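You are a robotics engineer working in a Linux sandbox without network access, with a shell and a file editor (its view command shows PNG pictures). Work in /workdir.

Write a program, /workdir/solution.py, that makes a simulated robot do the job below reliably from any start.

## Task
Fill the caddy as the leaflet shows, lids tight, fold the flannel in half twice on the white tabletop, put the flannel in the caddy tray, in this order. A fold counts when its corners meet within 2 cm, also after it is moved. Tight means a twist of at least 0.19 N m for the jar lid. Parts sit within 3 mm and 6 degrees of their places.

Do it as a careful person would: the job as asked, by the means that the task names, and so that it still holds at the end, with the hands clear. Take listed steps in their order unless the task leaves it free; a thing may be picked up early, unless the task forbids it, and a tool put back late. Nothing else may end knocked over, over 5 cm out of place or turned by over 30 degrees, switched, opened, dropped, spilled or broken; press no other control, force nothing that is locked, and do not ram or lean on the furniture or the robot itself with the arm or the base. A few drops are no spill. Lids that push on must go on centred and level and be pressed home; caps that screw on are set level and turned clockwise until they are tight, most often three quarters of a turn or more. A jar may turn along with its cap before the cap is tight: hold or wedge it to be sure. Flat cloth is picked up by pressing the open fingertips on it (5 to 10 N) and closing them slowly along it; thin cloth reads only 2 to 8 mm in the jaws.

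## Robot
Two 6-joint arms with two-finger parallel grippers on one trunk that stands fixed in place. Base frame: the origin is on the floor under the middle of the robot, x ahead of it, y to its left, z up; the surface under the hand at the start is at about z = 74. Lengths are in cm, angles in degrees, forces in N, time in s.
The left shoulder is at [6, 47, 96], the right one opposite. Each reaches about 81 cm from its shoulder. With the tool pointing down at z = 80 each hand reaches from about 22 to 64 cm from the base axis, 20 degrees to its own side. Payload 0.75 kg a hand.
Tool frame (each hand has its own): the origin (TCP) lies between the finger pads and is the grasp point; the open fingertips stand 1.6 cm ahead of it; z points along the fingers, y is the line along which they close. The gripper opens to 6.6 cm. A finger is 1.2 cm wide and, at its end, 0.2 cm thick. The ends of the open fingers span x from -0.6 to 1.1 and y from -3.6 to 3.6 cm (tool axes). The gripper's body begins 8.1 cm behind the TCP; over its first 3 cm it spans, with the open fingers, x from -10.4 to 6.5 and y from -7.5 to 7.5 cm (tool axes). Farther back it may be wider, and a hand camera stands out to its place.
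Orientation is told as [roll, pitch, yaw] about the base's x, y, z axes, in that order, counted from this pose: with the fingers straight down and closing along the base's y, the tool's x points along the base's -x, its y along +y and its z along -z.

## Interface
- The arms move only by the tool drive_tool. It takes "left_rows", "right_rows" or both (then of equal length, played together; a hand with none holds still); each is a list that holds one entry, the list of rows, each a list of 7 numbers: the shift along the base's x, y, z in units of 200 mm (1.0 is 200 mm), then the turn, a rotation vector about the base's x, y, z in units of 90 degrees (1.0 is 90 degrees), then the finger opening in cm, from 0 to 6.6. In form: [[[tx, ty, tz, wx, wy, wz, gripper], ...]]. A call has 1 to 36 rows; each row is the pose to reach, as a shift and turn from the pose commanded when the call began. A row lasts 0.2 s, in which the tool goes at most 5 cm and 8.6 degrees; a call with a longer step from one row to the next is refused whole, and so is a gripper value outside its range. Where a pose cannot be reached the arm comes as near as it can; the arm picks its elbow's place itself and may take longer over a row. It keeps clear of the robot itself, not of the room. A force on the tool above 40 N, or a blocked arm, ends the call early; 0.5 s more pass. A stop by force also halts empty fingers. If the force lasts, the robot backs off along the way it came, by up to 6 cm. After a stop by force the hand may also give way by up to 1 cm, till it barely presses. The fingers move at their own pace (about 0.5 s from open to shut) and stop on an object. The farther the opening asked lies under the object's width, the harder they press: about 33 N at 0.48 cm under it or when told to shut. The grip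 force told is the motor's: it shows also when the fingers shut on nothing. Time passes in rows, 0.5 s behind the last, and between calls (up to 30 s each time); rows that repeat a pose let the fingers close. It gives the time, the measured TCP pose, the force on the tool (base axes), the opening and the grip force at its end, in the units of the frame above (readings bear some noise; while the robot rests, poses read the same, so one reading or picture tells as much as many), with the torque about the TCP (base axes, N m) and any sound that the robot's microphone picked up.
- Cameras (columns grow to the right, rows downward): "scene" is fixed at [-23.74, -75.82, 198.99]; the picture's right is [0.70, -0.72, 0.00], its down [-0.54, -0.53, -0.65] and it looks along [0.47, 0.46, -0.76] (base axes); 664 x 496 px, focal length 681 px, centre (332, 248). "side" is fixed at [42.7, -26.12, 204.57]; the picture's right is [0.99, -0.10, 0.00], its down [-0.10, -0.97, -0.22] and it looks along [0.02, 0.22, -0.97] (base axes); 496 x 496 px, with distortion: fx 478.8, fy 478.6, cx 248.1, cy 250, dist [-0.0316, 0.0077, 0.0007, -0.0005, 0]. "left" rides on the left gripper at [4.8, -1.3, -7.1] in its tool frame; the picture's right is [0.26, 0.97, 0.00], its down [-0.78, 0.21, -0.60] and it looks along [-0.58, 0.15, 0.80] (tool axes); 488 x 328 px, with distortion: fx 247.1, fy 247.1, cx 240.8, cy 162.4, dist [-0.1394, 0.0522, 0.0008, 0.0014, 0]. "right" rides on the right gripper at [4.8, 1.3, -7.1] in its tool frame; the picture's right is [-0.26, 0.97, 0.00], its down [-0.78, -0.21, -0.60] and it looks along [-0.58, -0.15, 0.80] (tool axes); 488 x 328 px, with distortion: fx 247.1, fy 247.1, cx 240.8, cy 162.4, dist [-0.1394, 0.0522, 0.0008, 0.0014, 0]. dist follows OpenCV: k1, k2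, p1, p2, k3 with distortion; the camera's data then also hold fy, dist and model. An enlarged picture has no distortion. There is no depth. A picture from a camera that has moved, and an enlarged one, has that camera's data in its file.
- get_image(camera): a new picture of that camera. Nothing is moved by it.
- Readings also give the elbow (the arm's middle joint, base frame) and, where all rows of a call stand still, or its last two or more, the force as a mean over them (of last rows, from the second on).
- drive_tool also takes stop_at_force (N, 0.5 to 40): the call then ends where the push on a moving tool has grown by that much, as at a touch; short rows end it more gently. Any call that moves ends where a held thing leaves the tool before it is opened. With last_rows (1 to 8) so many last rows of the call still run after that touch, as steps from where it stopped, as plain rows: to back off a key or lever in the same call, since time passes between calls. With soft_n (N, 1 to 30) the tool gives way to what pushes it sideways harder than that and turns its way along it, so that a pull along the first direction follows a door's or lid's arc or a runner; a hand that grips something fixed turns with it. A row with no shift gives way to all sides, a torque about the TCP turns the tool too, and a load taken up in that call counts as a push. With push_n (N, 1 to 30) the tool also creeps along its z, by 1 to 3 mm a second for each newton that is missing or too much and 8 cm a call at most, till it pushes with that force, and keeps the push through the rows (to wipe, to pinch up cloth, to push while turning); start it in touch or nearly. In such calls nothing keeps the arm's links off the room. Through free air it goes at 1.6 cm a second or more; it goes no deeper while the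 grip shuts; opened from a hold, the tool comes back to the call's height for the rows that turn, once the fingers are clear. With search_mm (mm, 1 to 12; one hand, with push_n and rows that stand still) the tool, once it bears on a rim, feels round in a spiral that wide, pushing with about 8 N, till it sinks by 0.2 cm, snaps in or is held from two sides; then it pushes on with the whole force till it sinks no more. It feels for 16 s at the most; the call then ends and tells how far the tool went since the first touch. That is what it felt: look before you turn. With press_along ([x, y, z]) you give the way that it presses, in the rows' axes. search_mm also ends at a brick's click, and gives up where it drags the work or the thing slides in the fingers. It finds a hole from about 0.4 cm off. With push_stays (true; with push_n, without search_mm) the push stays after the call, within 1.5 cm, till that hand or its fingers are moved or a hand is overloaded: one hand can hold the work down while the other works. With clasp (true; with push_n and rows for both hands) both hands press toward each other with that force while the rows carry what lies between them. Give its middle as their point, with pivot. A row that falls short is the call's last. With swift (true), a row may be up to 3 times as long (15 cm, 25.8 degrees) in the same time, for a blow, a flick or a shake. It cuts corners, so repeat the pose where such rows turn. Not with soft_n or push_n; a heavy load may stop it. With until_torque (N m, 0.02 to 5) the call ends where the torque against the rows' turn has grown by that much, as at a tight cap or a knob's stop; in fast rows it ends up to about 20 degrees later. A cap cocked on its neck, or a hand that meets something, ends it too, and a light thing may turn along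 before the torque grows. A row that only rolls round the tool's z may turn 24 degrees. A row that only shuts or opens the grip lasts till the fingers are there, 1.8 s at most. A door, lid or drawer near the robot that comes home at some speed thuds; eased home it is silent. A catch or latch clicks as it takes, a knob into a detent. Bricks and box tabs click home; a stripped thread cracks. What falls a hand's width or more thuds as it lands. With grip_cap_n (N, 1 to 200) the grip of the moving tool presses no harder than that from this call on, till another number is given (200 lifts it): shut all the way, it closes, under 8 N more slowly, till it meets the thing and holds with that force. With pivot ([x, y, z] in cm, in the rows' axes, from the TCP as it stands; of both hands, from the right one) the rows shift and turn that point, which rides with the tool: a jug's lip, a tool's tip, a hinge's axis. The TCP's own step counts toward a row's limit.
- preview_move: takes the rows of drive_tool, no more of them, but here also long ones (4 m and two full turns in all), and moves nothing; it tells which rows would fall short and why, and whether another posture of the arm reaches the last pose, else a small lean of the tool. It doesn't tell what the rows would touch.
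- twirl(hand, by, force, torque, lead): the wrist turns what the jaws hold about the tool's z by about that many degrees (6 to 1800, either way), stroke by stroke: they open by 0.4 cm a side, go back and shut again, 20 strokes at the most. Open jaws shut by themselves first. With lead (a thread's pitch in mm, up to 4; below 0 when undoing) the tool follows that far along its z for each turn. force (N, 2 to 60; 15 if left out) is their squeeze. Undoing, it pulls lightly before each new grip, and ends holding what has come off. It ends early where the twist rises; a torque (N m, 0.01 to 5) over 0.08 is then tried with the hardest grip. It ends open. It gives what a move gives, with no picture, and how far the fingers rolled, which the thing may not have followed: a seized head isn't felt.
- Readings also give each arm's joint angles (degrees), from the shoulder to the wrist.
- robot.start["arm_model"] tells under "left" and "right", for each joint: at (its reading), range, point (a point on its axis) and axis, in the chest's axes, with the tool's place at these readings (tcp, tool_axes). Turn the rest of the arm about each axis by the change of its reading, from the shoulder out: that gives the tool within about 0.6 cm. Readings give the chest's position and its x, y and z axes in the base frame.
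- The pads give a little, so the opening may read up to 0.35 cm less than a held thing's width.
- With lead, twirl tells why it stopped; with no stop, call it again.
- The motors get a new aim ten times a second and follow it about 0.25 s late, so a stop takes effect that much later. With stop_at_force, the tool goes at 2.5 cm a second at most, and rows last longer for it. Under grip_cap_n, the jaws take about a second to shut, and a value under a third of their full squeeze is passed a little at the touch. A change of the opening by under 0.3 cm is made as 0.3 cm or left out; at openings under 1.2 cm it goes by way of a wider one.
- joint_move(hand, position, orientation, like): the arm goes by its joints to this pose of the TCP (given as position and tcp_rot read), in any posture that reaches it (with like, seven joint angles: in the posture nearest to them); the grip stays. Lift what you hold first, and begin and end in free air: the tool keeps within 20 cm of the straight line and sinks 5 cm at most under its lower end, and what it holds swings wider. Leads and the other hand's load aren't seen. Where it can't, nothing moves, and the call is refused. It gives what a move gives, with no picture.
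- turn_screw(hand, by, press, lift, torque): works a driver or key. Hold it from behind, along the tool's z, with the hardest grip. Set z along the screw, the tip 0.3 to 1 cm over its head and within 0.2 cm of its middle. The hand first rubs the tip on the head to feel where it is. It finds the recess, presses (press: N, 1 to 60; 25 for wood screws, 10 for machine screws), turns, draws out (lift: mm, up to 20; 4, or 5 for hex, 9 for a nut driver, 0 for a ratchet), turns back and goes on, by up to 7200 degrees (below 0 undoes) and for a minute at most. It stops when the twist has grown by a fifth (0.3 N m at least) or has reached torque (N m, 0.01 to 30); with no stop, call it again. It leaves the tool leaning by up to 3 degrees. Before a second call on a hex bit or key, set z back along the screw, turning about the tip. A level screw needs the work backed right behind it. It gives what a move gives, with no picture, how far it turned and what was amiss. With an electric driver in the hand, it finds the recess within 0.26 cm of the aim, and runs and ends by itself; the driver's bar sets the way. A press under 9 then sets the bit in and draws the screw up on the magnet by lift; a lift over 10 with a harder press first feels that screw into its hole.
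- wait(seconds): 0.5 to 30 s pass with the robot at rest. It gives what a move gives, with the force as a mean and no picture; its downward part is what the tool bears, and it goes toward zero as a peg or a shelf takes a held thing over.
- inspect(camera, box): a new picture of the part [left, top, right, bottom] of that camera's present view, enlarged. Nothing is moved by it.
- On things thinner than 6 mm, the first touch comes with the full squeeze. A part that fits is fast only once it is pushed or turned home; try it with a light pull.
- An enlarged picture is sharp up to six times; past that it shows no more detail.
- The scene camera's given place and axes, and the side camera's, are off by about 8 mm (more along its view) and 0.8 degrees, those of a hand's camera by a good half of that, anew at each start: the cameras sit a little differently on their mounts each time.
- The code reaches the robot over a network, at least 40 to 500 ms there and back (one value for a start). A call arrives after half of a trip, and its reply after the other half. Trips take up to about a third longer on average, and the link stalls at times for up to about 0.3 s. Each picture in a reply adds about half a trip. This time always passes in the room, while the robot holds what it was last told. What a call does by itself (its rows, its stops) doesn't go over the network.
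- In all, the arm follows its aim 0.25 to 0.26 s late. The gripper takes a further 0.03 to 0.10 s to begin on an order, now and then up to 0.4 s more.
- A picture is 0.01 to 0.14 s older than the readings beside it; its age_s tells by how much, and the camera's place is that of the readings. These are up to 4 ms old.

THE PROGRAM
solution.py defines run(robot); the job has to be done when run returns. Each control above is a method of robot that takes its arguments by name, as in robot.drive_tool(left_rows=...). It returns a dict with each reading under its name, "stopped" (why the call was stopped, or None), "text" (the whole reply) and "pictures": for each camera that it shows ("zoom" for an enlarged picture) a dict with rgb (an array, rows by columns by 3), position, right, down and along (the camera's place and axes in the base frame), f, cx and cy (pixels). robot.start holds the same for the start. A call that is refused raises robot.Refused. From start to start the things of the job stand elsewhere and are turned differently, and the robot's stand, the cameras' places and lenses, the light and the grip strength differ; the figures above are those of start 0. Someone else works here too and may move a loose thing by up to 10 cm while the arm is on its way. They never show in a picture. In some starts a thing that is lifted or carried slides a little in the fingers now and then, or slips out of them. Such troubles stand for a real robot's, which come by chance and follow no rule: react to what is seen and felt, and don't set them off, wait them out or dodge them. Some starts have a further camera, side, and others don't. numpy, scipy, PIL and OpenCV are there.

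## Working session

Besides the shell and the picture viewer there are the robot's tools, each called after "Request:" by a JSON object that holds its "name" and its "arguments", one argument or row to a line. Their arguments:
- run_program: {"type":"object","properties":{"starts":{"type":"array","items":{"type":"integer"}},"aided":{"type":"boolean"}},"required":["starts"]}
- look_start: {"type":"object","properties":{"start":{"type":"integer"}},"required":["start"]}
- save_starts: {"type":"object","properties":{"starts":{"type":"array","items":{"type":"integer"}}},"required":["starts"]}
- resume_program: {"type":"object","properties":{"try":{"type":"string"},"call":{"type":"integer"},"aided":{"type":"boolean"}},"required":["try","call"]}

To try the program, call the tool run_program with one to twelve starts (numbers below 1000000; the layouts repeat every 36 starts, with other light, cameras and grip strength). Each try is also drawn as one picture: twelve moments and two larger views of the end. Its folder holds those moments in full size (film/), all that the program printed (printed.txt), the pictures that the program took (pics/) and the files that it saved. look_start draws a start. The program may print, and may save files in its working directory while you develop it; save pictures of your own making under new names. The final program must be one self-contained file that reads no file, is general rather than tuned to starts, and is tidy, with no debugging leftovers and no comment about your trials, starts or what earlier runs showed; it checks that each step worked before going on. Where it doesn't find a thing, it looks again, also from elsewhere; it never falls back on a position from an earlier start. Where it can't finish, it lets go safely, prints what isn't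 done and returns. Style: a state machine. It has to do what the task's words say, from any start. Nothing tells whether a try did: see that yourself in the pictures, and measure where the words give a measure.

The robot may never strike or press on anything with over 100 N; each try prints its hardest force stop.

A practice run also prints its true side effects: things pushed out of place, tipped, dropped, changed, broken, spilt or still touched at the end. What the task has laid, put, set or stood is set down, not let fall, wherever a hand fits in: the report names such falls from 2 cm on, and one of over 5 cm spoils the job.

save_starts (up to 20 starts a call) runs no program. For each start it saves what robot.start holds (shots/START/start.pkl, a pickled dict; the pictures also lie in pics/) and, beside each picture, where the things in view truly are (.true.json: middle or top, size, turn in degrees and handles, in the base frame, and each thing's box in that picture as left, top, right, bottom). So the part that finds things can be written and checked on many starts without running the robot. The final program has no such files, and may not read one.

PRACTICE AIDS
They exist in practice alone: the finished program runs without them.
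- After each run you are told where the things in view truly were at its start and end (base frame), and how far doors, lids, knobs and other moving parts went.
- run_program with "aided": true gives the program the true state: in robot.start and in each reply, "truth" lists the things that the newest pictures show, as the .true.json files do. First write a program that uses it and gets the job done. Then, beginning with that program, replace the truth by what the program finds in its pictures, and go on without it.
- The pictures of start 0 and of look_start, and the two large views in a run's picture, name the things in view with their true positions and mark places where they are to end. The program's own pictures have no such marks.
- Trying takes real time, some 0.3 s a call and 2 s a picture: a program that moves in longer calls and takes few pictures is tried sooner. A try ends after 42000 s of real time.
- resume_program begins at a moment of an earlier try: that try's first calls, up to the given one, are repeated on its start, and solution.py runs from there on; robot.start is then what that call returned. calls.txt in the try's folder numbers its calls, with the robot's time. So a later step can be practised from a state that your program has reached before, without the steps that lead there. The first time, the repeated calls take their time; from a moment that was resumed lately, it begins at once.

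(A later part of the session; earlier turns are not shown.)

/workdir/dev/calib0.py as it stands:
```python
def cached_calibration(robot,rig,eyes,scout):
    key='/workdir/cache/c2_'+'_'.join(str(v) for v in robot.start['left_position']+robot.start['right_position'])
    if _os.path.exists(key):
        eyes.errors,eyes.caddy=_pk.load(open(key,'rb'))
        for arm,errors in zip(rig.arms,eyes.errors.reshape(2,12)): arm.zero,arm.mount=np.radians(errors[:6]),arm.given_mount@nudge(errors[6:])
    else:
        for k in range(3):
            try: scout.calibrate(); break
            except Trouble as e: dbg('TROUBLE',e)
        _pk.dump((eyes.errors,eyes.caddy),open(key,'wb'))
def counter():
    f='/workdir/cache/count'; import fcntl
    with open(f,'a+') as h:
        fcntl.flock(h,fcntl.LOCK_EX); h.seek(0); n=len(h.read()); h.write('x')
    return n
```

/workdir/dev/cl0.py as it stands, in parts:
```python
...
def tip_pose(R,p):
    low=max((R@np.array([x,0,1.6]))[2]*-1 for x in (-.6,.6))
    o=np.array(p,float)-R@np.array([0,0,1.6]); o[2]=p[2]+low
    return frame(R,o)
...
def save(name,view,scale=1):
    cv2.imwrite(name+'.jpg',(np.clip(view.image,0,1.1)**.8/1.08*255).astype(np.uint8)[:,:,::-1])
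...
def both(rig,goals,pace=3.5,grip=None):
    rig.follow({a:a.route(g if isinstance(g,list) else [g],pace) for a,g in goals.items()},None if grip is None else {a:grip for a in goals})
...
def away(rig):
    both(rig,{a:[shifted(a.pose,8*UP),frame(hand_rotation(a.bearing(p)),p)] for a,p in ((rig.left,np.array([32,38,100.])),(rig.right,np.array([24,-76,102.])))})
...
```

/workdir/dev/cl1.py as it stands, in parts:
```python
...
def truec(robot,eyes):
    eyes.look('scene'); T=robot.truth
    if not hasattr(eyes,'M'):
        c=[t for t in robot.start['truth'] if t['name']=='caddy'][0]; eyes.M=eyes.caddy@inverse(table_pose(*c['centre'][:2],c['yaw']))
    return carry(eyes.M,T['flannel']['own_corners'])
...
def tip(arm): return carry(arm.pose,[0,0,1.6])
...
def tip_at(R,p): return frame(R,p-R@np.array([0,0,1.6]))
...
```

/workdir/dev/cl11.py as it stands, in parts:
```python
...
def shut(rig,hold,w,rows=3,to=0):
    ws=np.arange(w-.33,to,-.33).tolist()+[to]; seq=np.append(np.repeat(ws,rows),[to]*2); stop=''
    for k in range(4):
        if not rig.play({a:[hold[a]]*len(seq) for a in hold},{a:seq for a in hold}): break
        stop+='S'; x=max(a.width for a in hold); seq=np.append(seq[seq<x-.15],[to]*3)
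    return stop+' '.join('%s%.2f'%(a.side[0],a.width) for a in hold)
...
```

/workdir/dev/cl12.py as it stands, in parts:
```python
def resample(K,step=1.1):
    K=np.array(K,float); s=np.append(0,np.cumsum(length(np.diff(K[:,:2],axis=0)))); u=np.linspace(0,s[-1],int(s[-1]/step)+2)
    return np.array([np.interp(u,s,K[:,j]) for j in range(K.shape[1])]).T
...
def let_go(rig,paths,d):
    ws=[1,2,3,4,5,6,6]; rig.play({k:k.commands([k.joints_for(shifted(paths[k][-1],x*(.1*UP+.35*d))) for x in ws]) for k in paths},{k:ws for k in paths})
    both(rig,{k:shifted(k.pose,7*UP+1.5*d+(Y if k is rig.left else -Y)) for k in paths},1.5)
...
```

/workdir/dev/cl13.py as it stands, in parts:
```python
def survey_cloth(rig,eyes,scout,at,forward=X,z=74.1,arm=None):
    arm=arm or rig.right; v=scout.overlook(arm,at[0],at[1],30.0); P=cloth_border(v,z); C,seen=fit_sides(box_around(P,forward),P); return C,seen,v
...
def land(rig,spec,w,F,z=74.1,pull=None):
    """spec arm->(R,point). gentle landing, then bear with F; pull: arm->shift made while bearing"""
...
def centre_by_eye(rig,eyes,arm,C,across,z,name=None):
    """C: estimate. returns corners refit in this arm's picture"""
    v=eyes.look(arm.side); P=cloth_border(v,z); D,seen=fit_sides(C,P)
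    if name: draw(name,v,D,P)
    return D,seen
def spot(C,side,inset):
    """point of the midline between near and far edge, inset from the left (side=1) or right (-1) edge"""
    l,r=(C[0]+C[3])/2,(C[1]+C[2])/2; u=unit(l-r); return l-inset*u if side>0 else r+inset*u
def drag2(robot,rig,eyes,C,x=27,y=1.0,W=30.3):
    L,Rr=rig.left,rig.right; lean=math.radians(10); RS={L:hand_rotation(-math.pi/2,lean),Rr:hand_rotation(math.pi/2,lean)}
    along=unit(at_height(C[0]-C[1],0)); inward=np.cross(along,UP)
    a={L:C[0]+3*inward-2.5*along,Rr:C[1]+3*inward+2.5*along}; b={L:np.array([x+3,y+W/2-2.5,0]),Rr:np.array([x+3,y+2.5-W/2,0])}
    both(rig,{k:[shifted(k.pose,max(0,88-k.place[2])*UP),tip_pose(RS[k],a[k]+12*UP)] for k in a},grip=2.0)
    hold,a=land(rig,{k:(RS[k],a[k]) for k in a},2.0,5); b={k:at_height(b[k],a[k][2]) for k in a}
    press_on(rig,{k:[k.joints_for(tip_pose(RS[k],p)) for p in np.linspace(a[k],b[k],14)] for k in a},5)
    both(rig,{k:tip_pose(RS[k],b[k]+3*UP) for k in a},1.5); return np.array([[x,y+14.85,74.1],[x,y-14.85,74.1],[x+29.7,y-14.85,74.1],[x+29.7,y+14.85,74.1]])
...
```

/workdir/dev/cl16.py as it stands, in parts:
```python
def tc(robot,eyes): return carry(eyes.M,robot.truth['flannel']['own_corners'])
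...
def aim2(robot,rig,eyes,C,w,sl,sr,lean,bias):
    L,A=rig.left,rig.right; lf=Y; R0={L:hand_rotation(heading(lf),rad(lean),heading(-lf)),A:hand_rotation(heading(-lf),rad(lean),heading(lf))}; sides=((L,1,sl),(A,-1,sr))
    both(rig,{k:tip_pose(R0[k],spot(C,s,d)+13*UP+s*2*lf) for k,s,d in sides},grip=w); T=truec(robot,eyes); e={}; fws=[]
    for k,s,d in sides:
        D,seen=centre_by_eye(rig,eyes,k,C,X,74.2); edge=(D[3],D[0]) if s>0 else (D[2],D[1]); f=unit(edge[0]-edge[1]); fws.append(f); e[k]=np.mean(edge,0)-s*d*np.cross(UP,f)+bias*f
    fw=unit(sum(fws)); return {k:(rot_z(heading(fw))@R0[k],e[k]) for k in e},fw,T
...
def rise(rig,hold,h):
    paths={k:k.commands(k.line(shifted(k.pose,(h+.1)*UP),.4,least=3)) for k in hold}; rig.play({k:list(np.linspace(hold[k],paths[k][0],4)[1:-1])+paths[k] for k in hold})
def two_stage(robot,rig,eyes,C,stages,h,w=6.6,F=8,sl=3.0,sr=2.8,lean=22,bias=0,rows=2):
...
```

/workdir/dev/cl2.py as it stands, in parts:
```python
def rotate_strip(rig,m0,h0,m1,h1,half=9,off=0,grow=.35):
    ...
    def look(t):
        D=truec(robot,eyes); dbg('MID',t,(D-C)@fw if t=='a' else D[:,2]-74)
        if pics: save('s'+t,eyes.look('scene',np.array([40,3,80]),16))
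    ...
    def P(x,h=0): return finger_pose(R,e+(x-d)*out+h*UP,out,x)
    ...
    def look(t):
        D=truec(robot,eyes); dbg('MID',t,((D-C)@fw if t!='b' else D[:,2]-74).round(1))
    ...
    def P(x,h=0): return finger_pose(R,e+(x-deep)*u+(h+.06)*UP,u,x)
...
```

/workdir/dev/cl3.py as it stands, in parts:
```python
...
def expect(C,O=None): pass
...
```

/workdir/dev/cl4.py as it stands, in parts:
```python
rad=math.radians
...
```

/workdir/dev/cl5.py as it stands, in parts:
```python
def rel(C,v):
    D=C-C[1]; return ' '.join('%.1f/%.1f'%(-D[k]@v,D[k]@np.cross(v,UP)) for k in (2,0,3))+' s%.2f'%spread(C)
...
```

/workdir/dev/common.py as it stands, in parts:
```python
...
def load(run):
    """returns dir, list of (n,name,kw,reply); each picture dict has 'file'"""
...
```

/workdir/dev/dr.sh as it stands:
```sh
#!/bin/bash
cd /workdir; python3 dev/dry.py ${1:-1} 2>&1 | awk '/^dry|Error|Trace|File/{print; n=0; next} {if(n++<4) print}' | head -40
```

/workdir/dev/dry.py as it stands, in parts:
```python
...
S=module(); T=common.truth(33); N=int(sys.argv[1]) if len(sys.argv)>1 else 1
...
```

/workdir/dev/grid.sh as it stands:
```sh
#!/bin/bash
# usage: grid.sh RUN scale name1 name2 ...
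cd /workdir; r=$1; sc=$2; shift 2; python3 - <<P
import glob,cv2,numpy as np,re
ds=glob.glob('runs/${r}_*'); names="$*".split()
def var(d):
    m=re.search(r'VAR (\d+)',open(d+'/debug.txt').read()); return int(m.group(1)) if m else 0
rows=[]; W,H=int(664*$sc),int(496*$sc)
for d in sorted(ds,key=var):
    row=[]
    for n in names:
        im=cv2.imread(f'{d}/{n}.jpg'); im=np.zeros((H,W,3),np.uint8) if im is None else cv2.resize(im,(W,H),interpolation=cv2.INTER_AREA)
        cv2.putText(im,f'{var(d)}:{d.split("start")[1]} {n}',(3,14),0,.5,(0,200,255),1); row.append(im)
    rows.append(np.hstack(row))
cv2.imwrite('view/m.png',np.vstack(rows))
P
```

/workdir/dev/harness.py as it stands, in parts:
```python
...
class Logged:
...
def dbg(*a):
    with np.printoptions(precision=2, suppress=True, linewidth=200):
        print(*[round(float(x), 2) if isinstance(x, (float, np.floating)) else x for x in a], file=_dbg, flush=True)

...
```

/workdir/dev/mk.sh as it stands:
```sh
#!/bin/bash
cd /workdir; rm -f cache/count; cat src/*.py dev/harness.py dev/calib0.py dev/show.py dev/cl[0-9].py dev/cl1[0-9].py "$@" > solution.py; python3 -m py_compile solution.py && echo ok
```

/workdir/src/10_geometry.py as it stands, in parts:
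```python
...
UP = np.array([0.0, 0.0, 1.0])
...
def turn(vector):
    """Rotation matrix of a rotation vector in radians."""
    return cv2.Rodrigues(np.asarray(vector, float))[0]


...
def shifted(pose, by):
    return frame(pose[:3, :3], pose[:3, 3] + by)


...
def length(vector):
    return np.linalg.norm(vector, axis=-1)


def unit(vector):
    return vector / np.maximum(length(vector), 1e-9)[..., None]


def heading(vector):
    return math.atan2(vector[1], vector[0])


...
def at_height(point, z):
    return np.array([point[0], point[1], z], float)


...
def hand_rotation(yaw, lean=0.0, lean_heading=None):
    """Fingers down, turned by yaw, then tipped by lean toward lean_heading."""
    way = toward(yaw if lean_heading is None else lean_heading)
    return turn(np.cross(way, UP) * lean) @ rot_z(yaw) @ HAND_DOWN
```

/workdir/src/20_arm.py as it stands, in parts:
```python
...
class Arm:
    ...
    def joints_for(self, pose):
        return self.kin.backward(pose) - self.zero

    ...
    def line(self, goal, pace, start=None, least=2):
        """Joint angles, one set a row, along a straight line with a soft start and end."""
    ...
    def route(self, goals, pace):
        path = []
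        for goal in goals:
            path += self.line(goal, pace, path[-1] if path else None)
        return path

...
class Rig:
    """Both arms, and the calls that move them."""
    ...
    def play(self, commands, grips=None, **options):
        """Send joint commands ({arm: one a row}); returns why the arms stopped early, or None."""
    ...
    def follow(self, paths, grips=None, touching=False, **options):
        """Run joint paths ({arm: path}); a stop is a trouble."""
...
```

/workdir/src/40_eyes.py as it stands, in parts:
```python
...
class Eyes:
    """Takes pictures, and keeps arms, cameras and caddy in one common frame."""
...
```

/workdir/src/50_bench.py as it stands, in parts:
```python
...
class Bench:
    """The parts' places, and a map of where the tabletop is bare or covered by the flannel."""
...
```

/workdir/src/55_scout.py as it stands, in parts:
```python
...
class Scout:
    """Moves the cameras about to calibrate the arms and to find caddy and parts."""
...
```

```bash
cd /workdir
cat > dev/cl17.py <<'E'
def lay_path(rig,RS2,zs,end,d,half,K,side=0):
    L,A=rig.left,rig.right; paths={}
    for k,s in ((L,1),(A,-1)):
        paths[k]=[tip_at(turn(np.cross(-d,UP)*rad(l))@RS2[k],np.array([end[0],end[1]+s*half-side*r,zs[k]+.35+z])-r*d) for r,z,l in resample(K)]
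    rig.follow({k:k.route([shifted(paths[k][0],3*UP)],1.5) for k in paths}); rig.follow({k:k.route([paths[k][0]],1.5)+[k.joints_for(p) for p in paths[k]] for k in paths}); return paths
def fold1_hang(robot,rig,eyes,scout,w=4.0,F=7,rows=2,sd=2.5,pull=.3):
    L,A=rig.left,rig.right; C,seen,v=survey_cloth(rig,eyes,scout,(46,5))
    C=drag2(robot,rig,eyes,C); lean=rad(14); both(rig,{k:shifted(k.pose,6*UP) for k in rig.arms}); along=Y
    RS={L:hand_rotation(heading(-along),lean),A:hand_rotation(heading(along),lean)}
    both(rig,{k:[tip_pose(RS[k],spot(C,s,sd)+13*UP)] for k,s in ((L,1),(A,-1))},grip=w); T=truec(robot,eyes); e={}
    for k,s in ((L,1),(A,-1)): D,seen=centre_by_eye(rig,eyes,k,C,X,74.1); e[k]=spot(D,s,sd)
    along=unit(at_height(e[L]-e[A],0)); RS={L:hand_rotation(heading(-along),lean),A:hand_rotation(heading(along),lean)}
    hold,a=land(rig,{k:(RS[k],e[k]) for k in e},w,F,pull={L:pull*along,A:-pull*along}); shut(rig,hold,w,rows); hang=14.85-w/2+.3
    both(rig,{k:tip_pose(RS[k],a[k]+(hang+3.5)*UP) for k in e},1.5)
    return {L:hand_rotation(-math.pi/2,lean),A:hand_rotation(math.pi/2,lean)},{k:a[k][2] for k in a},length(a[L]-a[A])/2,hang
def gap2(C): return '%.2f/%.2f %.2f/%.2f'%(*(C[3]-C[0])[:2],*(C[2]-C[1])[:2])
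def off1(C): return (C[3]-C[0]+C[2]-C[1])[1]/2
def turn_strip(robot,rig,eyes,y=1.5):
    C=truec(robot,eyes); along=unit(at_height(C[3]+C[0]-C[2]-C[1],0))
    rotate_strip(rig,C.mean(0)-7*np.cross(along,UP),heading(along),np.array([39.5,y,74]),0,9,0); return np.array([[39.5+a*14.85,y+b*7.5,74.2] for a,b in ((-1,1),(-1,-1),(1,-1),(1,1))])
E
cat > dev/exp52.py <<'E'
def main(robot):
    robot=Logged(robot); n=counter(); rig=Rig(robot); eyes=Eyes(rig); bench=Bench(eyes); scout=Scout(rig,eyes,bench); cached_calibration(robot,rig,eyes,scout); dbg('VAR',n)
    RS,zs,half,hang=fold1_hang(robot,rig,eyes,scout); h=.3; D=truec(robot,eyes); dbg('  hang',gap2(D),(D[:,2]-D[0,2]))
    K=[(hang+9,hang+.5,10),(hang+7,hang-1.5,8),(hang,hang-3,3),(6,5.5,0),(1.5,h,0),(0,h,0)]
    def up(): both(rig,{k:shifted(k.pose,(hang+3)*UP+8*X) for k in rig.arms},1.5)
    res=[]
    for i,side in enumerate((0,-.3,.3,0)):
        if i: up()
        paths=lay_path(rig,RS,zs,(30,1),-X,half,K,side); D=truec(robot,eyes); dbg('  side',side,gap2(D)); res.append(off1(D))
    for dy in (-4,-4,8):
        both(rig,{k:shifted(k.pose,dy*Y-.3*X) for k in rig.arms},1.0); D=truec(robot,eyes); dbg('  drag',dy,gap2(D),'lag %.1f'%(D[:,1].mean()-(tip(rig.left)+tip(rig.right))[1]/2))
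    side=float(np.clip(-(res[0]+res[3])/2/((res[2]-res[1])/.6),-.45,.45)); up(); paths=lay_path(rig,RS,zs,(30,1),-X,half,K,side); let_go(rig,paths,-X); dbg('  final',side,gap2(truec(robot,eyes)))
    expect([[30+13.5,1+s*14.8,74] for s in (1,-1,-1,1)]); C=turn_strip(robot,rig,eyes); two_stage(robot,rig,eyes,C,(0,),0,F=9)
E
dev/mk.sh dev/exp52.py; dev/dr.sh 52 2>&1 | grep -v done | sort | uniq -c | tail -5
```

```text
ok
      1 /workdir/solution.py:2874: RuntimeWarning: divide by zero encountered in scalar divide
      8 REACH right [51.6 -2.5 91.9] [ 43.  56.  29.   3.  79. -48.]
      7 REACH right [51.7 -2.  91.6] [ 43.  55.  31.   4.  76. -48.]
      7 REACH right [51.7 -2.2 92.6] [ 43.  55.  29.   3.  78. -48.]
      8 REACH right [51.8 -2.3 91.9] [ 43.  58.  25.   3.  81. -48.]
```

```bash
cd /workdir && sed -i 's/K=\[(hang+9,hang+.5,10),(hang+7,hang-1.5,8),(hang,hang-3,3)/K=[(hang+7,hang+.5,10),(hang+5.5,hang-1.5,8),(hang-1,hang-3,3)/' dev/exp52.py && dev/mk.sh dev/exp52.py; dev/dr.sh 52 2>&1 | grep -v done | sort | uniq -c | tail -5
```

```text
ok
      1   side=float(np.clip(-(res[0]+res[3])/2/((res[2]-res[1])/.6),-.45,.45)); up(); paths=lay_path(rig,RS,zs,(30,1),-X,half,K,side); let_go(rig,paths,-X); dbg('  final',side,gap2(truec(robot,eyes)))
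      1 /workdir/solution.py:2874: RuntimeWarning: divide by zero encountered in scalar divide
```

Request:
{"name": "run_program", "arguments": {
  "starts": [33,141,177,213],
  "aided": true
}}

```text
start 33: the program ran to its end; ended at 188 s after 82 calls; force stops 0; side effects: none; picture: runs/069_start33/film.png
truly, at the start (base frame, cm): caddy middle [46.9, -31.0, 75.5], turned 70.0 degrees; soaking jar middle [32.6, 28.0, 76.8], turned -9.0 degrees; ring sieve middle [32.9, 40.0, 76.3], turned 20.0 degrees; silver wash bottle middle [48.6, 54.4, 78.5], turned 135.0 degrees; eye loupe middle [44.2, 34.2, 76.2], turned -122.0 degrees; ring brush middle [26.3, 32.2, 78.5], turned -59.0 degrees; jar lid middle [54.0, 41.6, 74.7], turned 42.0 degrees; bottle cap middle [50.0, 23.3, 75.0], turned -127.0 degrees; flannel middle [47.0, 6.3, 74.2], its own corners [[30.8, 19.1, 74.1], [33.7, -9.3, 74.3], [63.2, -6.6, 74.1], [60.5, 21.9, 74.1]], 97% lying open; white tabletop top [56.2, 7.5, 74.0], turned -90.0 degrees; caddy tray top [42.6, -29.5, 74.8], turned 70.0 degrees
truly, at the end (base frame, cm): caddy middle [46.9, -31.0, 75.5], turned 70.0 degrees; soaking jar middle [32.6, 28.0, 76.8], turned -9.0 degrees; ring sieve middle [32.9, 40.0, 76.3], turned 20.0 degrees; silver wash bottle middle [48.6, 54.4, 78.5], turned 135.0 degrees; eye loupe middle [44.2, 34.2, 76.2], turned -122.0 degrees; ring brush middle [26.3, 32.2, 78.5], turned -59.0 degrees; jar lid middle [54.0, 41.6, 74.7], turned 42.0 degrees; bottle cap middle [50.0, 23.3, 75.0], turned -127.0 degrees; flannel middle [34.9, 1.5, 74.4], its own corners [[42.1, -5.4, 74.2], [43.8, -3.0, 74.6], [41.0, -5.8, 74.3], [42.1, -6.0, 74.4]], 28% lying open; white tabletop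 top [56.2, 7.5, 74.0], turned -90.0 degrees; caddy tray top [42.6, -29.5, 74.8], turned 70.0 degrees

start 141: the program ran to its end; ended at 209 s after 85 calls; force stops 0; side effects: none; picture: runs/069_start141/film.png
truly, at the start (base frame, cm): caddy middle [46.9, -31.1, 75.5], turned 70.0 degrees; soaking jar middle [32.6, 27.9, 76.8], turned -9.0 degrees; ring sieve middle [32.9, 40.0, 76.3], turned 20.0 degrees; silver wash bottle middle [48.6, 54.3, 78.5], turned 135.0 degrees; eye loupe middle [44.2, 34.2, 76.2], turned -122.0 degrees; ring brush middle [26.3, 32.2, 78.5], turned -59.0 degrees; jar lid middle [54.0, 41.6, 74.7], turned 42.0 degrees; bottle cap middle [50.0, 23.3, 75.0], turned -127.0 degrees; flannel middle [47.0, 6.3, 74.2], its own corners [[30.8, 19.1, 74.1], [33.6, -9.3, 74.3], [63.2, -6.6, 74.1], [60.5, 21.9, 74.1]], 97% lying open; white tabletop top [56.2, 7.5, 74.0], turned -90.0 degrees; caddy tray top [42.6, -29.5, 74.8], turned 70.0 degrees
truly, at the end (base frame, cm): caddy middle [46.9, -31.1, 75.5], turned 70.0 degrees; soaking jar middle [32.6, 27.9, 76.8], turned -9.0 degrees; ring sieve middle [32.9, 40.0, 76.3], turned 20.0 degrees; silver wash bottle middle [48.6, 54.3, 78.5], turned 135.0 degrees; eye loupe middle [44.2, 34.2, 76.2], turned -122.0 degrees; ring brush middle [26.3, 32.2, 78.5], turned -59.0 degrees; jar lid middle [54.0, 41.6, 74.7], turned 42.0 degrees; bottle cap middle [49.8, 23.2, 75.0], turned -129.0 degrees; flannel middle [34.3, 1.1, 74.4], its own corners [[41.5, -6.1, 74.3], [40.9, -5.8, 74.2], [40.5, -6.0, 74.1], [40.6, -6.8, 74.4]], 26% lying open; white tabletop top [56.2, 7.5, 74.0], turned -90.0 degrees; caddy tray top [42.6, -29.5, 74.8], turned 70.0 degrees

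start 177: the program ran to its end; ended at 190 s after 86 calls; force stops 0; side effects: none; picture: runs/069_start177/film.png
truly, at the start (base frame, cm): caddy middle [46.9, -31.1, 75.5], turned 70.0 degrees; soaking jar middle [32.6, 27.9, 76.8], turned -9.0 degrees; ring sieve middle [32.9, 40.0, 76.3], turned 20.0 degrees; silver wash bottle middle [48.6, 54.3, 78.5], turned 135.0 degrees; eye loupe middle [44.2, 34.2, 76.2], turned -122.0 degrees; ring brush middle [26.3, 32.2, 78.5], turned -59.0 degrees; jar lid middle [54.0, 41.6, 74.7], turned 42.0 degrees; bottle cap middle [50.0, 23.3, 75.0], turned -127.0 degrees; flannel middle [47.0, 6.3, 74.2], its own corners [[30.8, 19.1, 74.1], [33.6, -9.3, 74.3], [63.2, -6.6, 74.1], [60.5, 21.9, 74.1]], 97% lying open; white tabletop top [56.2, 7.5, 74.0], turned -90.0 degrees; caddy tray top [42.6, -29.5, 74.8], turned 70.0 degrees
truly, at the end (base frame, cm): caddy middle [46.9, -31.1, 75.5], turned 70.0 degrees; soaking jar middle [32.6, 27.9, 76.8], turned -9.0 degrees; ring sieve middle [32.9, 40.0, 76.3], turned 20.0 degrees; silver wash bottle middle [48.6, 54.3, 78.5], turned 135.0 degrees; eye loupe middle [44.2, 34.2, 76.2], turned -122.0 degrees; ring brush middle [26.3, 32.2, 78.5], turned -59.0 degrees; jar lid middle [54.0, 41.6, 74.7], turned 42.0 degrees; bottle cap middle [50.0, 23.3, 75.0], turned -127.0 degrees; flannel middle [34.2, 1.0, 74.5], its own corners [[41.1, -6.1, 74.3], [40.9, -5.8, 74.2], [40.5, -6.2, 74.1], [41.4, -6.2, 74.5]], 26% lying open; white tabletop top [56.2, 7.5, 74.0], turned -90.0 degrees; caddy tray top [42.6, -29.5, 74.8], turned 70.0 degrees

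start 213: the program ran to its end; ended at 206 s after 85 calls; force stops 0; side effects: none; picture: runs/069_start213/film.png
truly, at the start (base frame, cm): caddy middle [46.9, -31.0, 75.5], turned 70.0 degrees; soaking jar middle [32.6, 28.0, 76.8], turned -9.0 degrees; ring sieve middle [32.9, 40.0, 76.3], turned 20.0 degrees; silver wash bottle middle [48.6, 54.4, 78.5], turned 135.0 degrees; eye loupe middle [44.2, 34.2, 76.2], turned -122.0 degrees; ring brush middle [26.3, 32.2, 78.5], turned -59.0 degrees; jar lid middle [54.0, 41.6, 74.7], turned 42.0 degrees; bottle cap middle [50.0, 23.3, 75.0], turned -127.0 degrees; flannel middle [47.0, 6.3, 74.2], its own corners [[30.8, 19.1, 74.1], [33.7, -9.3, 74.3], [63.2, -6.6, 74.1], [60.5, 21.9, 74.1]], 97% lying open; white tabletop top [56.2, 7.5, 74.0], turned -90.0 degrees; caddy tray top [42.6, -29.5, 74.8], turned 70.0 degrees
truly, at the end (base frame, cm): caddy middle [46.9, -31.0, 75.5], turned 70.0 degrees; soaking jar middle [32.6, 28.0, 76.8], turned -9.0 degrees; ring sieve middle [32.9, 40.0, 76.3], turned 20.0 degrees; silver wash bottle middle [48.6, 54.4, 78.5], turned 135.0 degrees; eye loupe middle [44.2, 34.2, 76.2], turned -122.0 degrees; ring brush middle [26.3, 32.2, 78.5], turned -59.0 degrees; jar lid middle [54.0, 41.6, 74.7], turned 42.0 degrees; bottle cap middle [50.0, 23.3, 75.0], turned -127.0 degrees; flannel middle [34.2, 1.9, 74.4], its own corners [[43.7, -1.7, 74.1], [40.9, -5.5, 74.3], [40.4, -6.0, 74.1], [41.2, -4.7, 74.4]], 28% lying open; white tabletop top [56.2, 7.5, 74.0], turned -90.0 degrees; caddy tray top [42.6, -29.5, 74.8], turned 70.0 degrees
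```

```bash
cd /workdir && for d in runs/069_*; do echo $d; grep -E 'FOLD2|^  |STOP|CRASH' $d/debug.txt | cut -c1-150; done
```

```text
runs/069_start141
  hang 1.30/0.19 0.80/0.20 [ 0.  -0.1 -0.1 -0.1]
  side 0 0.50/0.30 0.40/0.30
  side -0.3 0.60/0.10 0.30/0.10
  side 0.3 0.50/0.20 0.30/0.40
  side 0 0.40/-0.00 0.20/0.10
  drag -4 0.50/-0.00 -0.20/0.00 lag 0.6
  drag -4 0.40/0.10 -0.90/0.10 lag 3.2
  drag 8 0.40/0.10 -0.40/0.10 lag 0.1
  final -0.45 0.60/-0.10 0.20/-0.00
FOLD2 (0,) h 0.0 off -0.07 
  w0.37/0.35 tip 0.1 -0.3 z -0.0 -0.2 u[ 2.7  2.7 -2.8 -3.3] y[ 0.4  0.4 -0.5 -0.4] 
  hang z[ 0.1 -0.3  0.6] y[-0.4 -0.1 -0.6] END -0.4/-0.2 0.6/-0.3 -0.3/-1.0 s1.14
runs/069_start177
  hang 1.30/0.09 1.40/0.09 [0.  0.  0.  0.1]
  side 0 0.20/0.30 0.50/0.30
  side -0.3 0.30/0.40 0.70/0.20
  side 0.3 0.30/0.30 0.60/0.40
  side 0 0.20/0.20 0.50/0.20
  drag -4 0.20/0.20 0.30/0.10 lag 0.3
  drag -4 0.30/0.10 -1.60/-0.99 lag 2.3
  drag 8 0.30/0.20 -0.80/0.20 lag -0.0
  final -0.45 0.60/-0.10 0.40/-0.30
FOLD2 (0,) h 0.0 off -0.17 
  w0.32/0.36 tip -0.0 -0.1 z -0.1 -0.2 u[ 3.   2.8 -2.8 -2.8] y[ 0.   0.  -0.2 -0. ] 
  hang z[ 0.  -0.1  0.1] y[-0.5 -0.7 -0.2] END -0.4/-0.4 0.2/-0.3 0.5/-0.4 s0.98
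runs/069_start213
  hang 0.90/0.49 1.50/0.09 [ 0.   0.  -0.1 -0.1]
  side 0 0.60/0.40 0.40/0.30
  side -0.3 0.40/0.40 0.30/0.10
  side 0.3 0.40/0.40 0.50/0.40
  side 0 0.30/0.30 0.30/0.10
  drag -4 0.40/0.40 0.00/0.00 lag 0.2
  drag -4 0.40/0.30 -0.90/0.01 lag 2.5
  drag 8 0.50/0.30 -0.40/0.00 lag -0.2
  final -0.45 0.90/-0.21 0.10/-0.30
FOLD2 (0,) h 0.0 off -0.18 
  w0.36/0.38 tip -0.1 0.0 z 0.2 -0.2 u[ 3.   2.9 -0.8 -2.7] y[0.  0.  3.2 1.4] 
  hang z[ 0.2 -2.4  0.2] y[-0.4  4.   1.1] END -0.5/-0.5 2.8/3.8 0.3/0.8 s5.42
runs/069_start33
  hang 1.80/0.29 1.50/0.19 [0. 0. 0. 0.]
  side 0 0.70/0.20 0.40/0.30
  side -0.3 0.40/0.20 0.60/0.20
  side 0.3 0.80/0.10 0.60/0.20
  side 0 0.90/-0.00 0.40/0.10
  drag -4 0.90/-0.10 0.10/-0.00 lag 0.3
  drag -4 1.00/-0.20 -1.30/-0.79 lag 2.3
  drag 8 1.00/-0.20 -0.90/-0.10 lag 0.0
  final 0.45 1.00/-0.00 0.30/0.20
FOLD2 (0,) h 0.0 off -0.03 
  w0.41/0.41 tip 0.1 0.1 z -0.1 -0.2 u[ 3.2  1.9 -3.  -3. ] y[ 0.1  0.9 -0.5 -0.3] 
  hang z[2.4 2.2 2.3] y[-2.4 -2.3 -2.9] END -2.8/-2.8 -1.7/-2.4 -1.7/-3.0 s3.97
```

```bash
cd /workdir
cat >> dev/cl17.py <<'E'
def gather(robot,rig,eyes,spec,stages,note,w=6.6,F=8):
    for i,ws in enumerate(stages):
        hold,a=land(rig,spec,w,F,73.9); shut(rig,hold,w,2,ws); mid={k:tip(k) for k in a}; rise(rig,hold,1.2); rig.play({k:[k.q+k.lag]*4 for k in a},{k:w for k in a}); note(i)
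        spec={k:(spec[k][0],at_height(mid[k],74)) for k in a}
    return mid
def saddle(robot,rig,eyes,C,m=1.485,stages=(2.6,2.8),lean=58,wo=4.4,deep=1.0,zl=1.4,xend=31,h=1.4,air=58):
    L,A=rig.left,rig.right; sl,sr=3.0,2.8; spec,fw,T=aim2(robot,rig,eyes,C,6.6,sl,sr,22,m); lf=np.cross(UP,fw); log=['m %.1f %s off %.2f'%(m,stages,(T[2]+T[3]-T[0]-T[1])@fw/2)]; S={L:1,A:-1}
    def note(i,at=None):
        v=eyes.look('right',spec[A][1]-2.0*lf+1.5*UP,5.5); save('s%d'%i,v); D=tc(robot,eyes)-T
        log.append('\n  w%.2f/%.2f tip %.1f %.1f u%s y%s'%(L.width,A.width,*[(tip(k)-T.mean(0))@fw for k in S],(D@fw)[[2,1,0,3]].round(1),(D@lf)[[2,1,0,3]].round(1)))
    mid=gather(robot,rig,eyes,spec,stages,note); mouth={k:at_height(spec[k][1]+S[k]*d*lf+((mid[k]-spec[k][1])@fw)*fw,74) for k,d in ((L,sl),(A,sr))}
    def rot(k,l,hd=heading(fw)): return hand_rotation(hd,rad(l),hd-S[k]*math.pi/2)
    def entry(k,depth,up=0):
        R=rot(k,lean); low=R[:,1]*-np.sign(R[2,1]); return tip_at(R,mouth[k]-S[k]*depth*lf+(zl+up)*UP-low*wo/2)
    both(rig,{k:shifted(k.pose,6*UP+S[k]*2*lf) for k in S},2); both(rig,{k:entry(k,-3,4) for k in S},grip=wo); both(rig,{k:entry(k,-1.2) for k in S},1.2)
    for j in range(2): rig.follow({k:k.line(entry(k,-1+.2*j),1.0,least=3) for k in S})
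    save('e0',eyes.look('right')); save('e1',eyes.look('left'))
    both(rig,{k:entry(k,deep) for k in S},.6); shut(rig,{k:k.q+k.lag for k in S},wo,1); note(2); a={k:tip(k) for k in S}; half=length(a[L]-a[A])/2; yc=(a[L]+a[A])[1]/2
    both(rig,{k:tip_at(rot(k,air),a[k]+14*UP) for k in S},1.5); D=truec(robot,eyes); log.append('\n  hang z%s y%s'%((D-D[1])[[2,0,3],2].round(1),(D-D[1])[[2,0,3],1].round(1))); save('e2',eyes.look('scene',(tip(L)+tip(A))/2-6*UP,14))
    K=[(19,16.5,air),(18,13,air),(12,10,air),(6,5.5,lean),(1.5,h,55),(0,h,55)]
    paths={k:[tip_at(rot(k,l,0),np.array([xend+r,yc+S[k]*half,74+z])) for r,z,l in resample(K)] for k in S}
    rig.follow({k:k.route([paths[k][0]],1.5)+[k.joints_for(p) for p in paths[k]] for k in S}); log.append(rel(truec(robot,eyes),-X)); save('e3',eyes.look('scene',(tip(L)+tip(A))/2+6*X,14))
    rig.play({k:[k.q+k.lag]*3 for k in S},{k:1.3 for k in S}); both(rig,{k:shifted(k.pose,S[k]*4.5*Y+1.5*UP) for k in S},.8); both(rig,{k:shifted(k.pose,8*UP) for k in S},2); away(rig)
    c=np.array([xend+12,yc-7.4,74]); expect([c]*4,[c,c-14.8*X,c+14.8*(Y-X),c+14.8*Y]); G=truec(robot,eyes); save('t4',eyes.look('scene',c+7*(Y-X),12)); dbg('FOLD2',*log,'END',rel(G,-X)); return G
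def strip_at(robot,rig,eyes,scout,y=1.5,side=0,h=.3):
    RS,zs,half,hang=fold1_hang(robot,rig,eyes,scout); K=[(hang+7,hang+.5,10),(hang+5.5,hang-1.5,8),(hang-1,hang-3,3),(6,5.5,0),(1.5,h,0),(0,h,0)]
    paths=lay_path(rig,RS,zs,(30,1),-X,half,K,side); let_go(rig,paths,-X); expect([[30+13.5,1+s*14.8,74] for s in (1,-1,-1,1)]); dbg('GAP1',gap2(truec(robot,eyes))); return turn_strip(robot,rig,eyes,y)
E
cat > dev/exp53.py <<'E'
V=[dict(),dict(air=75),dict(stages=(2.6,3.4),zl=1.2),dict(deep=.4,air=70)]
def main(robot):
    robot=Logged(robot); n=counter(); rig=Rig(robot); eyes=Eyes(rig); bench=Bench(eyes); scout=Scout(rig,eyes,bench); cached_calibration(robot,rig,eyes,scout); dbg('VAR',n)
    C=strip_at(robot,rig,eyes,scout,8); saddle(robot,rig,eyes,C,**V[n%4])
E
dev/mk.sh dev/exp53.py; dev/dr.sh 53 2>&1 | grep -v done | sort | uniq -c | tail -12; python3 - <<'P'
import json,glob,numpy as np
r=[]
for n in range(36):
    f=glob.glob(f'/workdir/shots/{n}/pics/*scene*.true.json') or glob.glob(f'/workdir/shots/{n}/*scene*.true.json')
    d=json.load(open(f[0])); d=d if isinstance(d,list) else d.get('things',d)
    T={t['name']:t for t in d}
    if 'caddy' not in T: continue
    c=T['caddy']; a=np.radians(c['yaw']); R=np.array([[np.cos(a),-np.sin(a)],[np.sin(a),np.cos(a)]]); P=np.array([[10.2,14.8],[-10.2,14.8],[10.2,-14.8],[-10.2,-14.8]])@R.T+c['centre'][:2]
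    r.append(P[P[:,1].argmax()].round(0).tolist())
print(sorted(r,key=lambda p:-p[1]))
P
```

```text
ok
[[27.0, -7.0], [31.0, -8.0], [30.0, -10.0], [41.0, -11.0], [38.0, -12.0], [46.0, -12.0], [45.0, -12.0], [50.0, -12.0], [47.0, -12.0], [31.0, -12.0], [37.0, -13.0], [53.0, -13.0], [32.0, -13.0], [46.0, -13.0], [36.0, -13.0], [30.0, -13.0], [54.0, -14.0], [32.0, -14.0], [59.0, -14.0], [55.0, -14.0], [53.0, -14.0], [38.0, -14.0], [29.0, -14.0], [33.0, -15.0], [54.0, -15.0], [34.0, -16.0], [55.0, -16.0], [52.0, -16.0], [25.0, -16.0], [36.0, -16.0], [31.0, -18.0], [58.0, -18.0], [49.0, -18.0], [59.0, -20.0], [62.0, -20.0], [37.0, -21.0]]
```

Request:
{"name": "run_program", "arguments": {
  "starts": [33,141,177,213],
  "aided": true
}}

```text
start 33: the program ran to its end; ended at 163 s after 88 calls; force stops 0; side effects: none; picture: runs/070_start33/film.png
truly, at the start (base frame, cm): caddy middle [46.9, -31.0, 75.5], turned 70.0 degrees; soaking jar middle [32.6, 28.0, 76.8], turned -9.0 degrees; ring sieve middle [32.9, 40.0, 76.3], turned 20.0 degrees; silver wash bottle middle [48.6, 54.4, 78.5], turned 135.0 degrees; eye loupe middle [44.2, 34.2, 76.2], turned -122.0 degrees; ring brush middle [26.3, 32.2, 78.5], turned -59.0 degrees; jar lid middle [54.0, 41.6, 74.7], turned 42.0 degrees; bottle cap middle [50.0, 23.3, 75.0], turned -127.0 degrees; flannel middle [47.0, 6.3, 74.2], its own corners [[30.8, 19.1, 74.1], [33.7, -9.3, 74.3], [63.2, -6.6, 74.1], [60.5, 21.9, 74.1]], 97% lying open; white tabletop top [56.2, 7.5, 74.0], turned -90.0 degrees; caddy tray top [42.6, -29.5, 74.8], turned 70.0 degrees
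truly, at the end (base frame, cm): caddy middle [46.9, -31.0, 75.5], turned 70.0 degrees; soaking jar middle [30.6, 33.7, 76.8], turned -28.0 degrees; ring sieve middle [32.9, 40.0, 76.3], turned 20.0 degrees; silver wash bottle middle [48.6, 54.4, 78.5], turned 135.0 degrees; eye loupe middle [44.2, 34.2, 76.2], turned -122.0 degrees; ring brush middle [26.3, 32.2, 78.5], turned -59.0 degrees; jar lid middle [54.0, 41.6, 74.7], turned 42.0 degrees; bottle cap middle [50.0, 23.3, 75.0], turned -127.0 degrees; flannel middle [40.0, 7.9, 74.5], its own corners [[51.1, 1.6, 74.1], [27.8, 0.6, 74.1], [28.2, 0.1, 74.2], [51.4, 1.3, 74.2]], 41% lying open; white tabletop top [56.2, 7.5, 74.0], turned -90.0 degrees; caddy tray top [42.6, -29.5, 74.8], turned 70.0 degrees

start 141: the program ran to its end; ended at 186 s after 87 calls; force stops 0; side effects: none; picture: runs/070_start141/film.png
truly, at the start (base frame, cm): caddy middle [46.9, -31.1, 75.5], turned 70.0 degrees; soaking jar middle [32.6, 27.9, 76.8], turned -9.0 degrees; ring sieve middle [32.9, 40.0, 76.3], turned 20.0 degrees; silver wash bottle middle [48.6, 54.3, 78.5], turned 135.0 degrees; eye loupe middle [44.2, 34.2, 76.2], turned -122.0 degrees; ring brush middle [26.3, 32.2, 78.5], turned -59.0 degrees; jar lid middle [54.0, 41.6, 74.7], turned 42.0 degrees; bottle cap middle [50.0, 23.3, 75.0], turned -127.0 degrees; flannel middle [47.0, 6.3, 74.2], its own corners [[30.8, 19.1, 74.1], [33.6, -9.3, 74.3], [63.2, -6.6, 74.1], [60.5, 21.9, 74.1]], 97% lying open; white tabletop top [56.2, 7.5, 74.0], turned -90.0 degrees; caddy tray top [42.6, -29.5, 74.8], turned 70.0 degrees
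truly, at the end (base frame, cm): caddy middle [46.9, -31.1, 75.5], turned 70.0 degrees; soaking jar middle [28.3, 34.0, 76.8], turned -6.0 degrees; ring sieve middle [32.9, 40.0, 76.3], turned 20.0 degrees; silver wash bottle middle [48.6, 54.3, 78.5], turned 135.0 degrees; eye loupe middle [44.2, 34.2, 76.2], turned -122.0 degrees; ring brush middle [25.0, 33.3, 78.5], turned -49.0 degrees; jar lid middle [54.0, 41.6, 74.7], turned 42.0 degrees; bottle cap middle [50.0, 23.3, 75.0], turned -127.0 degrees; flannel middle [40.1, 7.8, 74.4], its own corners [[50.6, 1.2, 74.1], [27.9, 0.7, 74.1], [28.7, 0.1, 74.2], [50.8, 1.1, 74.2]], 39% lying open; white tabletop top [56.2, 7.5, 74.0], turned -90.0 degrees; caddy tray top [42.6, -29.5, 74.8], turned 70.0 degrees

start 177: the program ran to its end; ended at 167 s after 85 calls; force stops 0; side effects: none; picture: runs/070_start177/film.png
truly, at the start (base frame, cm): caddy middle [46.9, -31.1, 75.5], turned 70.0 degrees; soaking jar middle [32.6, 27.9, 76.8], turned -9.0 degrees; ring sieve middle [32.9, 40.0, 76.3], turned 20.0 degrees; silver wash bottle middle [48.6, 54.3, 78.5], turned 135.0 degrees; eye loupe middle [44.2, 34.2, 76.2], turned -122.0 degrees; ring brush middle [26.3, 32.2, 78.5], turned -59.0 degrees; jar lid middle [54.0, 41.6, 74.7], turned 42.0 degrees; bottle cap middle [50.0, 23.3, 75.0], turned -127.0 degrees; flannel middle [47.0, 6.3, 74.2], its own corners [[30.8, 19.1, 74.1], [33.6, -9.3, 74.3], [63.2, -6.6, 74.1], [60.5, 21.9, 74.1]], 97% lying open; white tabletop top [56.2, 7.5, 74.0], turned -90.0 degrees; caddy tray top [42.6, -29.5, 74.8], turned 70.0 degrees
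truly, at the end (base frame, cm): caddy middle [46.9, -31.1, 75.5], turned 70.0 degrees; soaking jar middle [30.9, 33.7, 76.8], turned -28.0 degrees; ring sieve middle [32.9, 40.0, 76.3], turned 20.0 degrees; silver wash bottle middle [48.6, 54.3, 78.5], turned 135.0 degrees; eye loupe middle [44.2, 34.2, 76.2], turned -122.0 degrees; ring brush middle [26.3, 32.2, 78.5], turned -59.0 degrees; jar lid middle [54.0, 41.6, 74.7], turned 42.0 degrees; bottle cap middle [50.0, 23.3, 75.0], turned -127.0 degrees; flannel middle [40.4, 7.8, 74.5], its own corners [[51.3, 1.3, 74.1], [28.0, 0.8, 74.1], [28.6, 0.2, 74.2], [51.4, 1.1, 74.2]], 40% lying open; white tabletop top [56.2, 7.5, 74.0], turned -90.0 degrees; caddy tray top [42.6, -29.5, 74.8], turned 70.0 degrees

start 213: the program ran to its end; ended at 174 s after 85 calls; force stops 0; side effects: none; picture: runs/070_start213/film.png
truly, at the start (base frame, cm): caddy middle [46.9, -31.0, 75.5], turned 70.0 degrees; soaking jar middle [32.6, 28.0, 76.8], turned -9.0 degrees; ring sieve middle [32.9, 40.0, 76.3], turned 20.0 degrees; silver wash bottle middle [48.6, 54.4, 78.5], turned 135.0 degrees; eye loupe middle [44.2, 34.2, 76.2], turned -122.0 degrees; ring brush middle [26.3, 32.2, 78.5], turned -59.0 degrees; jar lid middle [54.0, 41.6, 74.7], turned 42.0 degrees; bottle cap middle [50.0, 23.3, 75.0], turned -127.0 degrees; flannel middle [47.0, 6.3, 74.2], its own corners [[30.8, 19.1, 74.1], [33.7, -9.3, 74.3], [63.2, -6.6, 74.1], [60.5, 21.9, 74.1]], 97% lying open; white tabletop top [56.2, 7.5, 74.0], turned -90.0 degrees; caddy tray top [42.6, -29.5, 74.8], turned 70.0 degrees
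truly, at the end (base frame, cm): caddy middle [46.9, -31.0, 75.5], turned 70.0 degrees; soaking jar middle [30.5, 33.8, 76.8], turned -28.0 degrees; ring sieve middle [32.9, 40.0, 76.3], turned 20.0 degrees; silver wash bottle middle [48.6, 54.4, 78.5], turned 135.0 degrees; eye loupe middle [44.2, 34.2, 76.2], turned -122.0 degrees; ring brush middle [26.3, 32.2, 78.5], turned -59.0 degrees; jar lid middle [54.0, 41.6, 74.7], turned 42.0 degrees; bottle cap middle [50.0, 23.3, 75.0], turned -127.0 degrees; flannel middle [40.3, 7.7, 74.5], its own corners [[51.1, 1.7, 74.1], [29.0, -0.1, 74.1], [29.3, -0.3, 74.2], [51.5, 1.5, 74.2]], 39% lying open; white tabletop top [56.2, 7.5, 74.0], turned -90.0 degrees; caddy tray top [42.6, -29.5, 74.8], turned 70.0 degrees
```

```bash
cd /workdir && for d in runs/070_*; do echo $d; grep -E 'GAP1|FOLD2|^  |STOP|CRASH' $d/debug.txt | cut -c1-150; done; dev/grid.sh 070 0.42 s1 e0 e1 e2 e3 t4
```

```text
runs/070_start141
GAP1 0.20/0.40 0.50/0.30
FOLD2 m 1.5 (2.6, 2.8) off 0.28 
  w6.60/6.60 tip 1.6 1.2 u[ 1.9  1.8 -2.  -2.1] y[-0.1 -0.1 -0.2 -0. ] 
  w6.56/6.58 tip 1.8 1.5 u[ 3.8  3.3 -3.8 -3.9] y[ 0.   0.2 -0.2 -0. ] 
  w0.00/0.00 tip 1.9 1.8 u[ 3.8  3.3 -3.8 -3.9] y[ 0.   0.2 -0.2 -0. ] 
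  hang z[0.1 0.  0.1] y[-0.6  0.4  0.3] 0.8/-0.6 22.7/0.4 22.9/0.3 s22.90 END 0.8/-0.6 22.7/0.4 22.9/0.3 s22.90
runs/070_start177
GAP1 0.40/0.20 0.40/0.30
FOLD2 m 1.5 (2.6, 2.8) off 0.18 
  w6.55/6.57 tip 1.5 1.3 u[ 2.   2.  -1.8 -1.8] y[-0.1 -0.2 -0.1 -0.1] 
  w6.55/6.59 tip 1.8 1.5 u[ 3.6  3.2 -3.4 -3.4] y[ 0.1  0.2 -0.3 -0.1] 
  w0.00/0.00 tip 2.1 1.8 u[ 3.6  3.2 -3.3 -3.4] y[ 0.1  0.2 -0.3 -0.1] 
  hang z[0.1 0.  0.1] y[-0.6  0.4  0.2] 0.6/-0.6 23.3/0.4 23.4/0.2 s23.40 END 0.6/-0.6 23.3/0.4 23.4/0.2 s23.40
runs/070_start213
GAP1 0.40/0.40 0.30/0.30
FOLD2 m 1.5 (2.6, 2.8) off 0.29 
  w6.60/6.55 tip 1.9 1.8 u[ 2.2  2.1 -1.8 -1.8] y[-0.2 -0.1 -0.2 -0.1] 
  w6.60/6.58 tip 1.9 1.9 u[ 4.5  4.5 -3.2 -3.2] y[-0.6 -0.6  0.1  0.3] 
  w0.00/0.00 tip 1.9 2.1 u[ 4.5  4.4 -3.2 -3.2] y[-0.6 -0.6  0.1  0.3] 
  hang z[0.1 0.  0.1] y[-0.2  1.7  1.5] 0.3/-0.2 22.1/1.7 22.5/1.5 s22.56 END 0.3/-0.2 22.1/1.7 22.5/1.5 s22.56
runs/070_start33
GAP1 0.30/0.20 0.50/0.30
FOLD2 m 1.5 (2.6, 3.4) off 0.28 
  w6.57/6.59 tip 1.6 1.2 u[ 1.8  1.8 -2.  -2. ] y[ 0.   0.  -0.1 -0.1] 
  w6.58/6.59 tip 1.7 1.5 u[ 3.3  3.2 -3.3 -3.3] y[-0.1 -0.1 -0.  -0. ] 
  w0.00/0.00 tip 2.0 1.7 u[ 3.3  3.2 -3.3 -3.3] y[-0.1 -0.1 -0.  -0. ] 
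  hang z[0.1 0.  0.1] y[-0.5  0.9  0.6] 0.4/-0.5 23.3/0.9 23.6/0.6 s23.61 END 0.4/-0.5 23.3/0.9 23.6/0.6 s23.61
```

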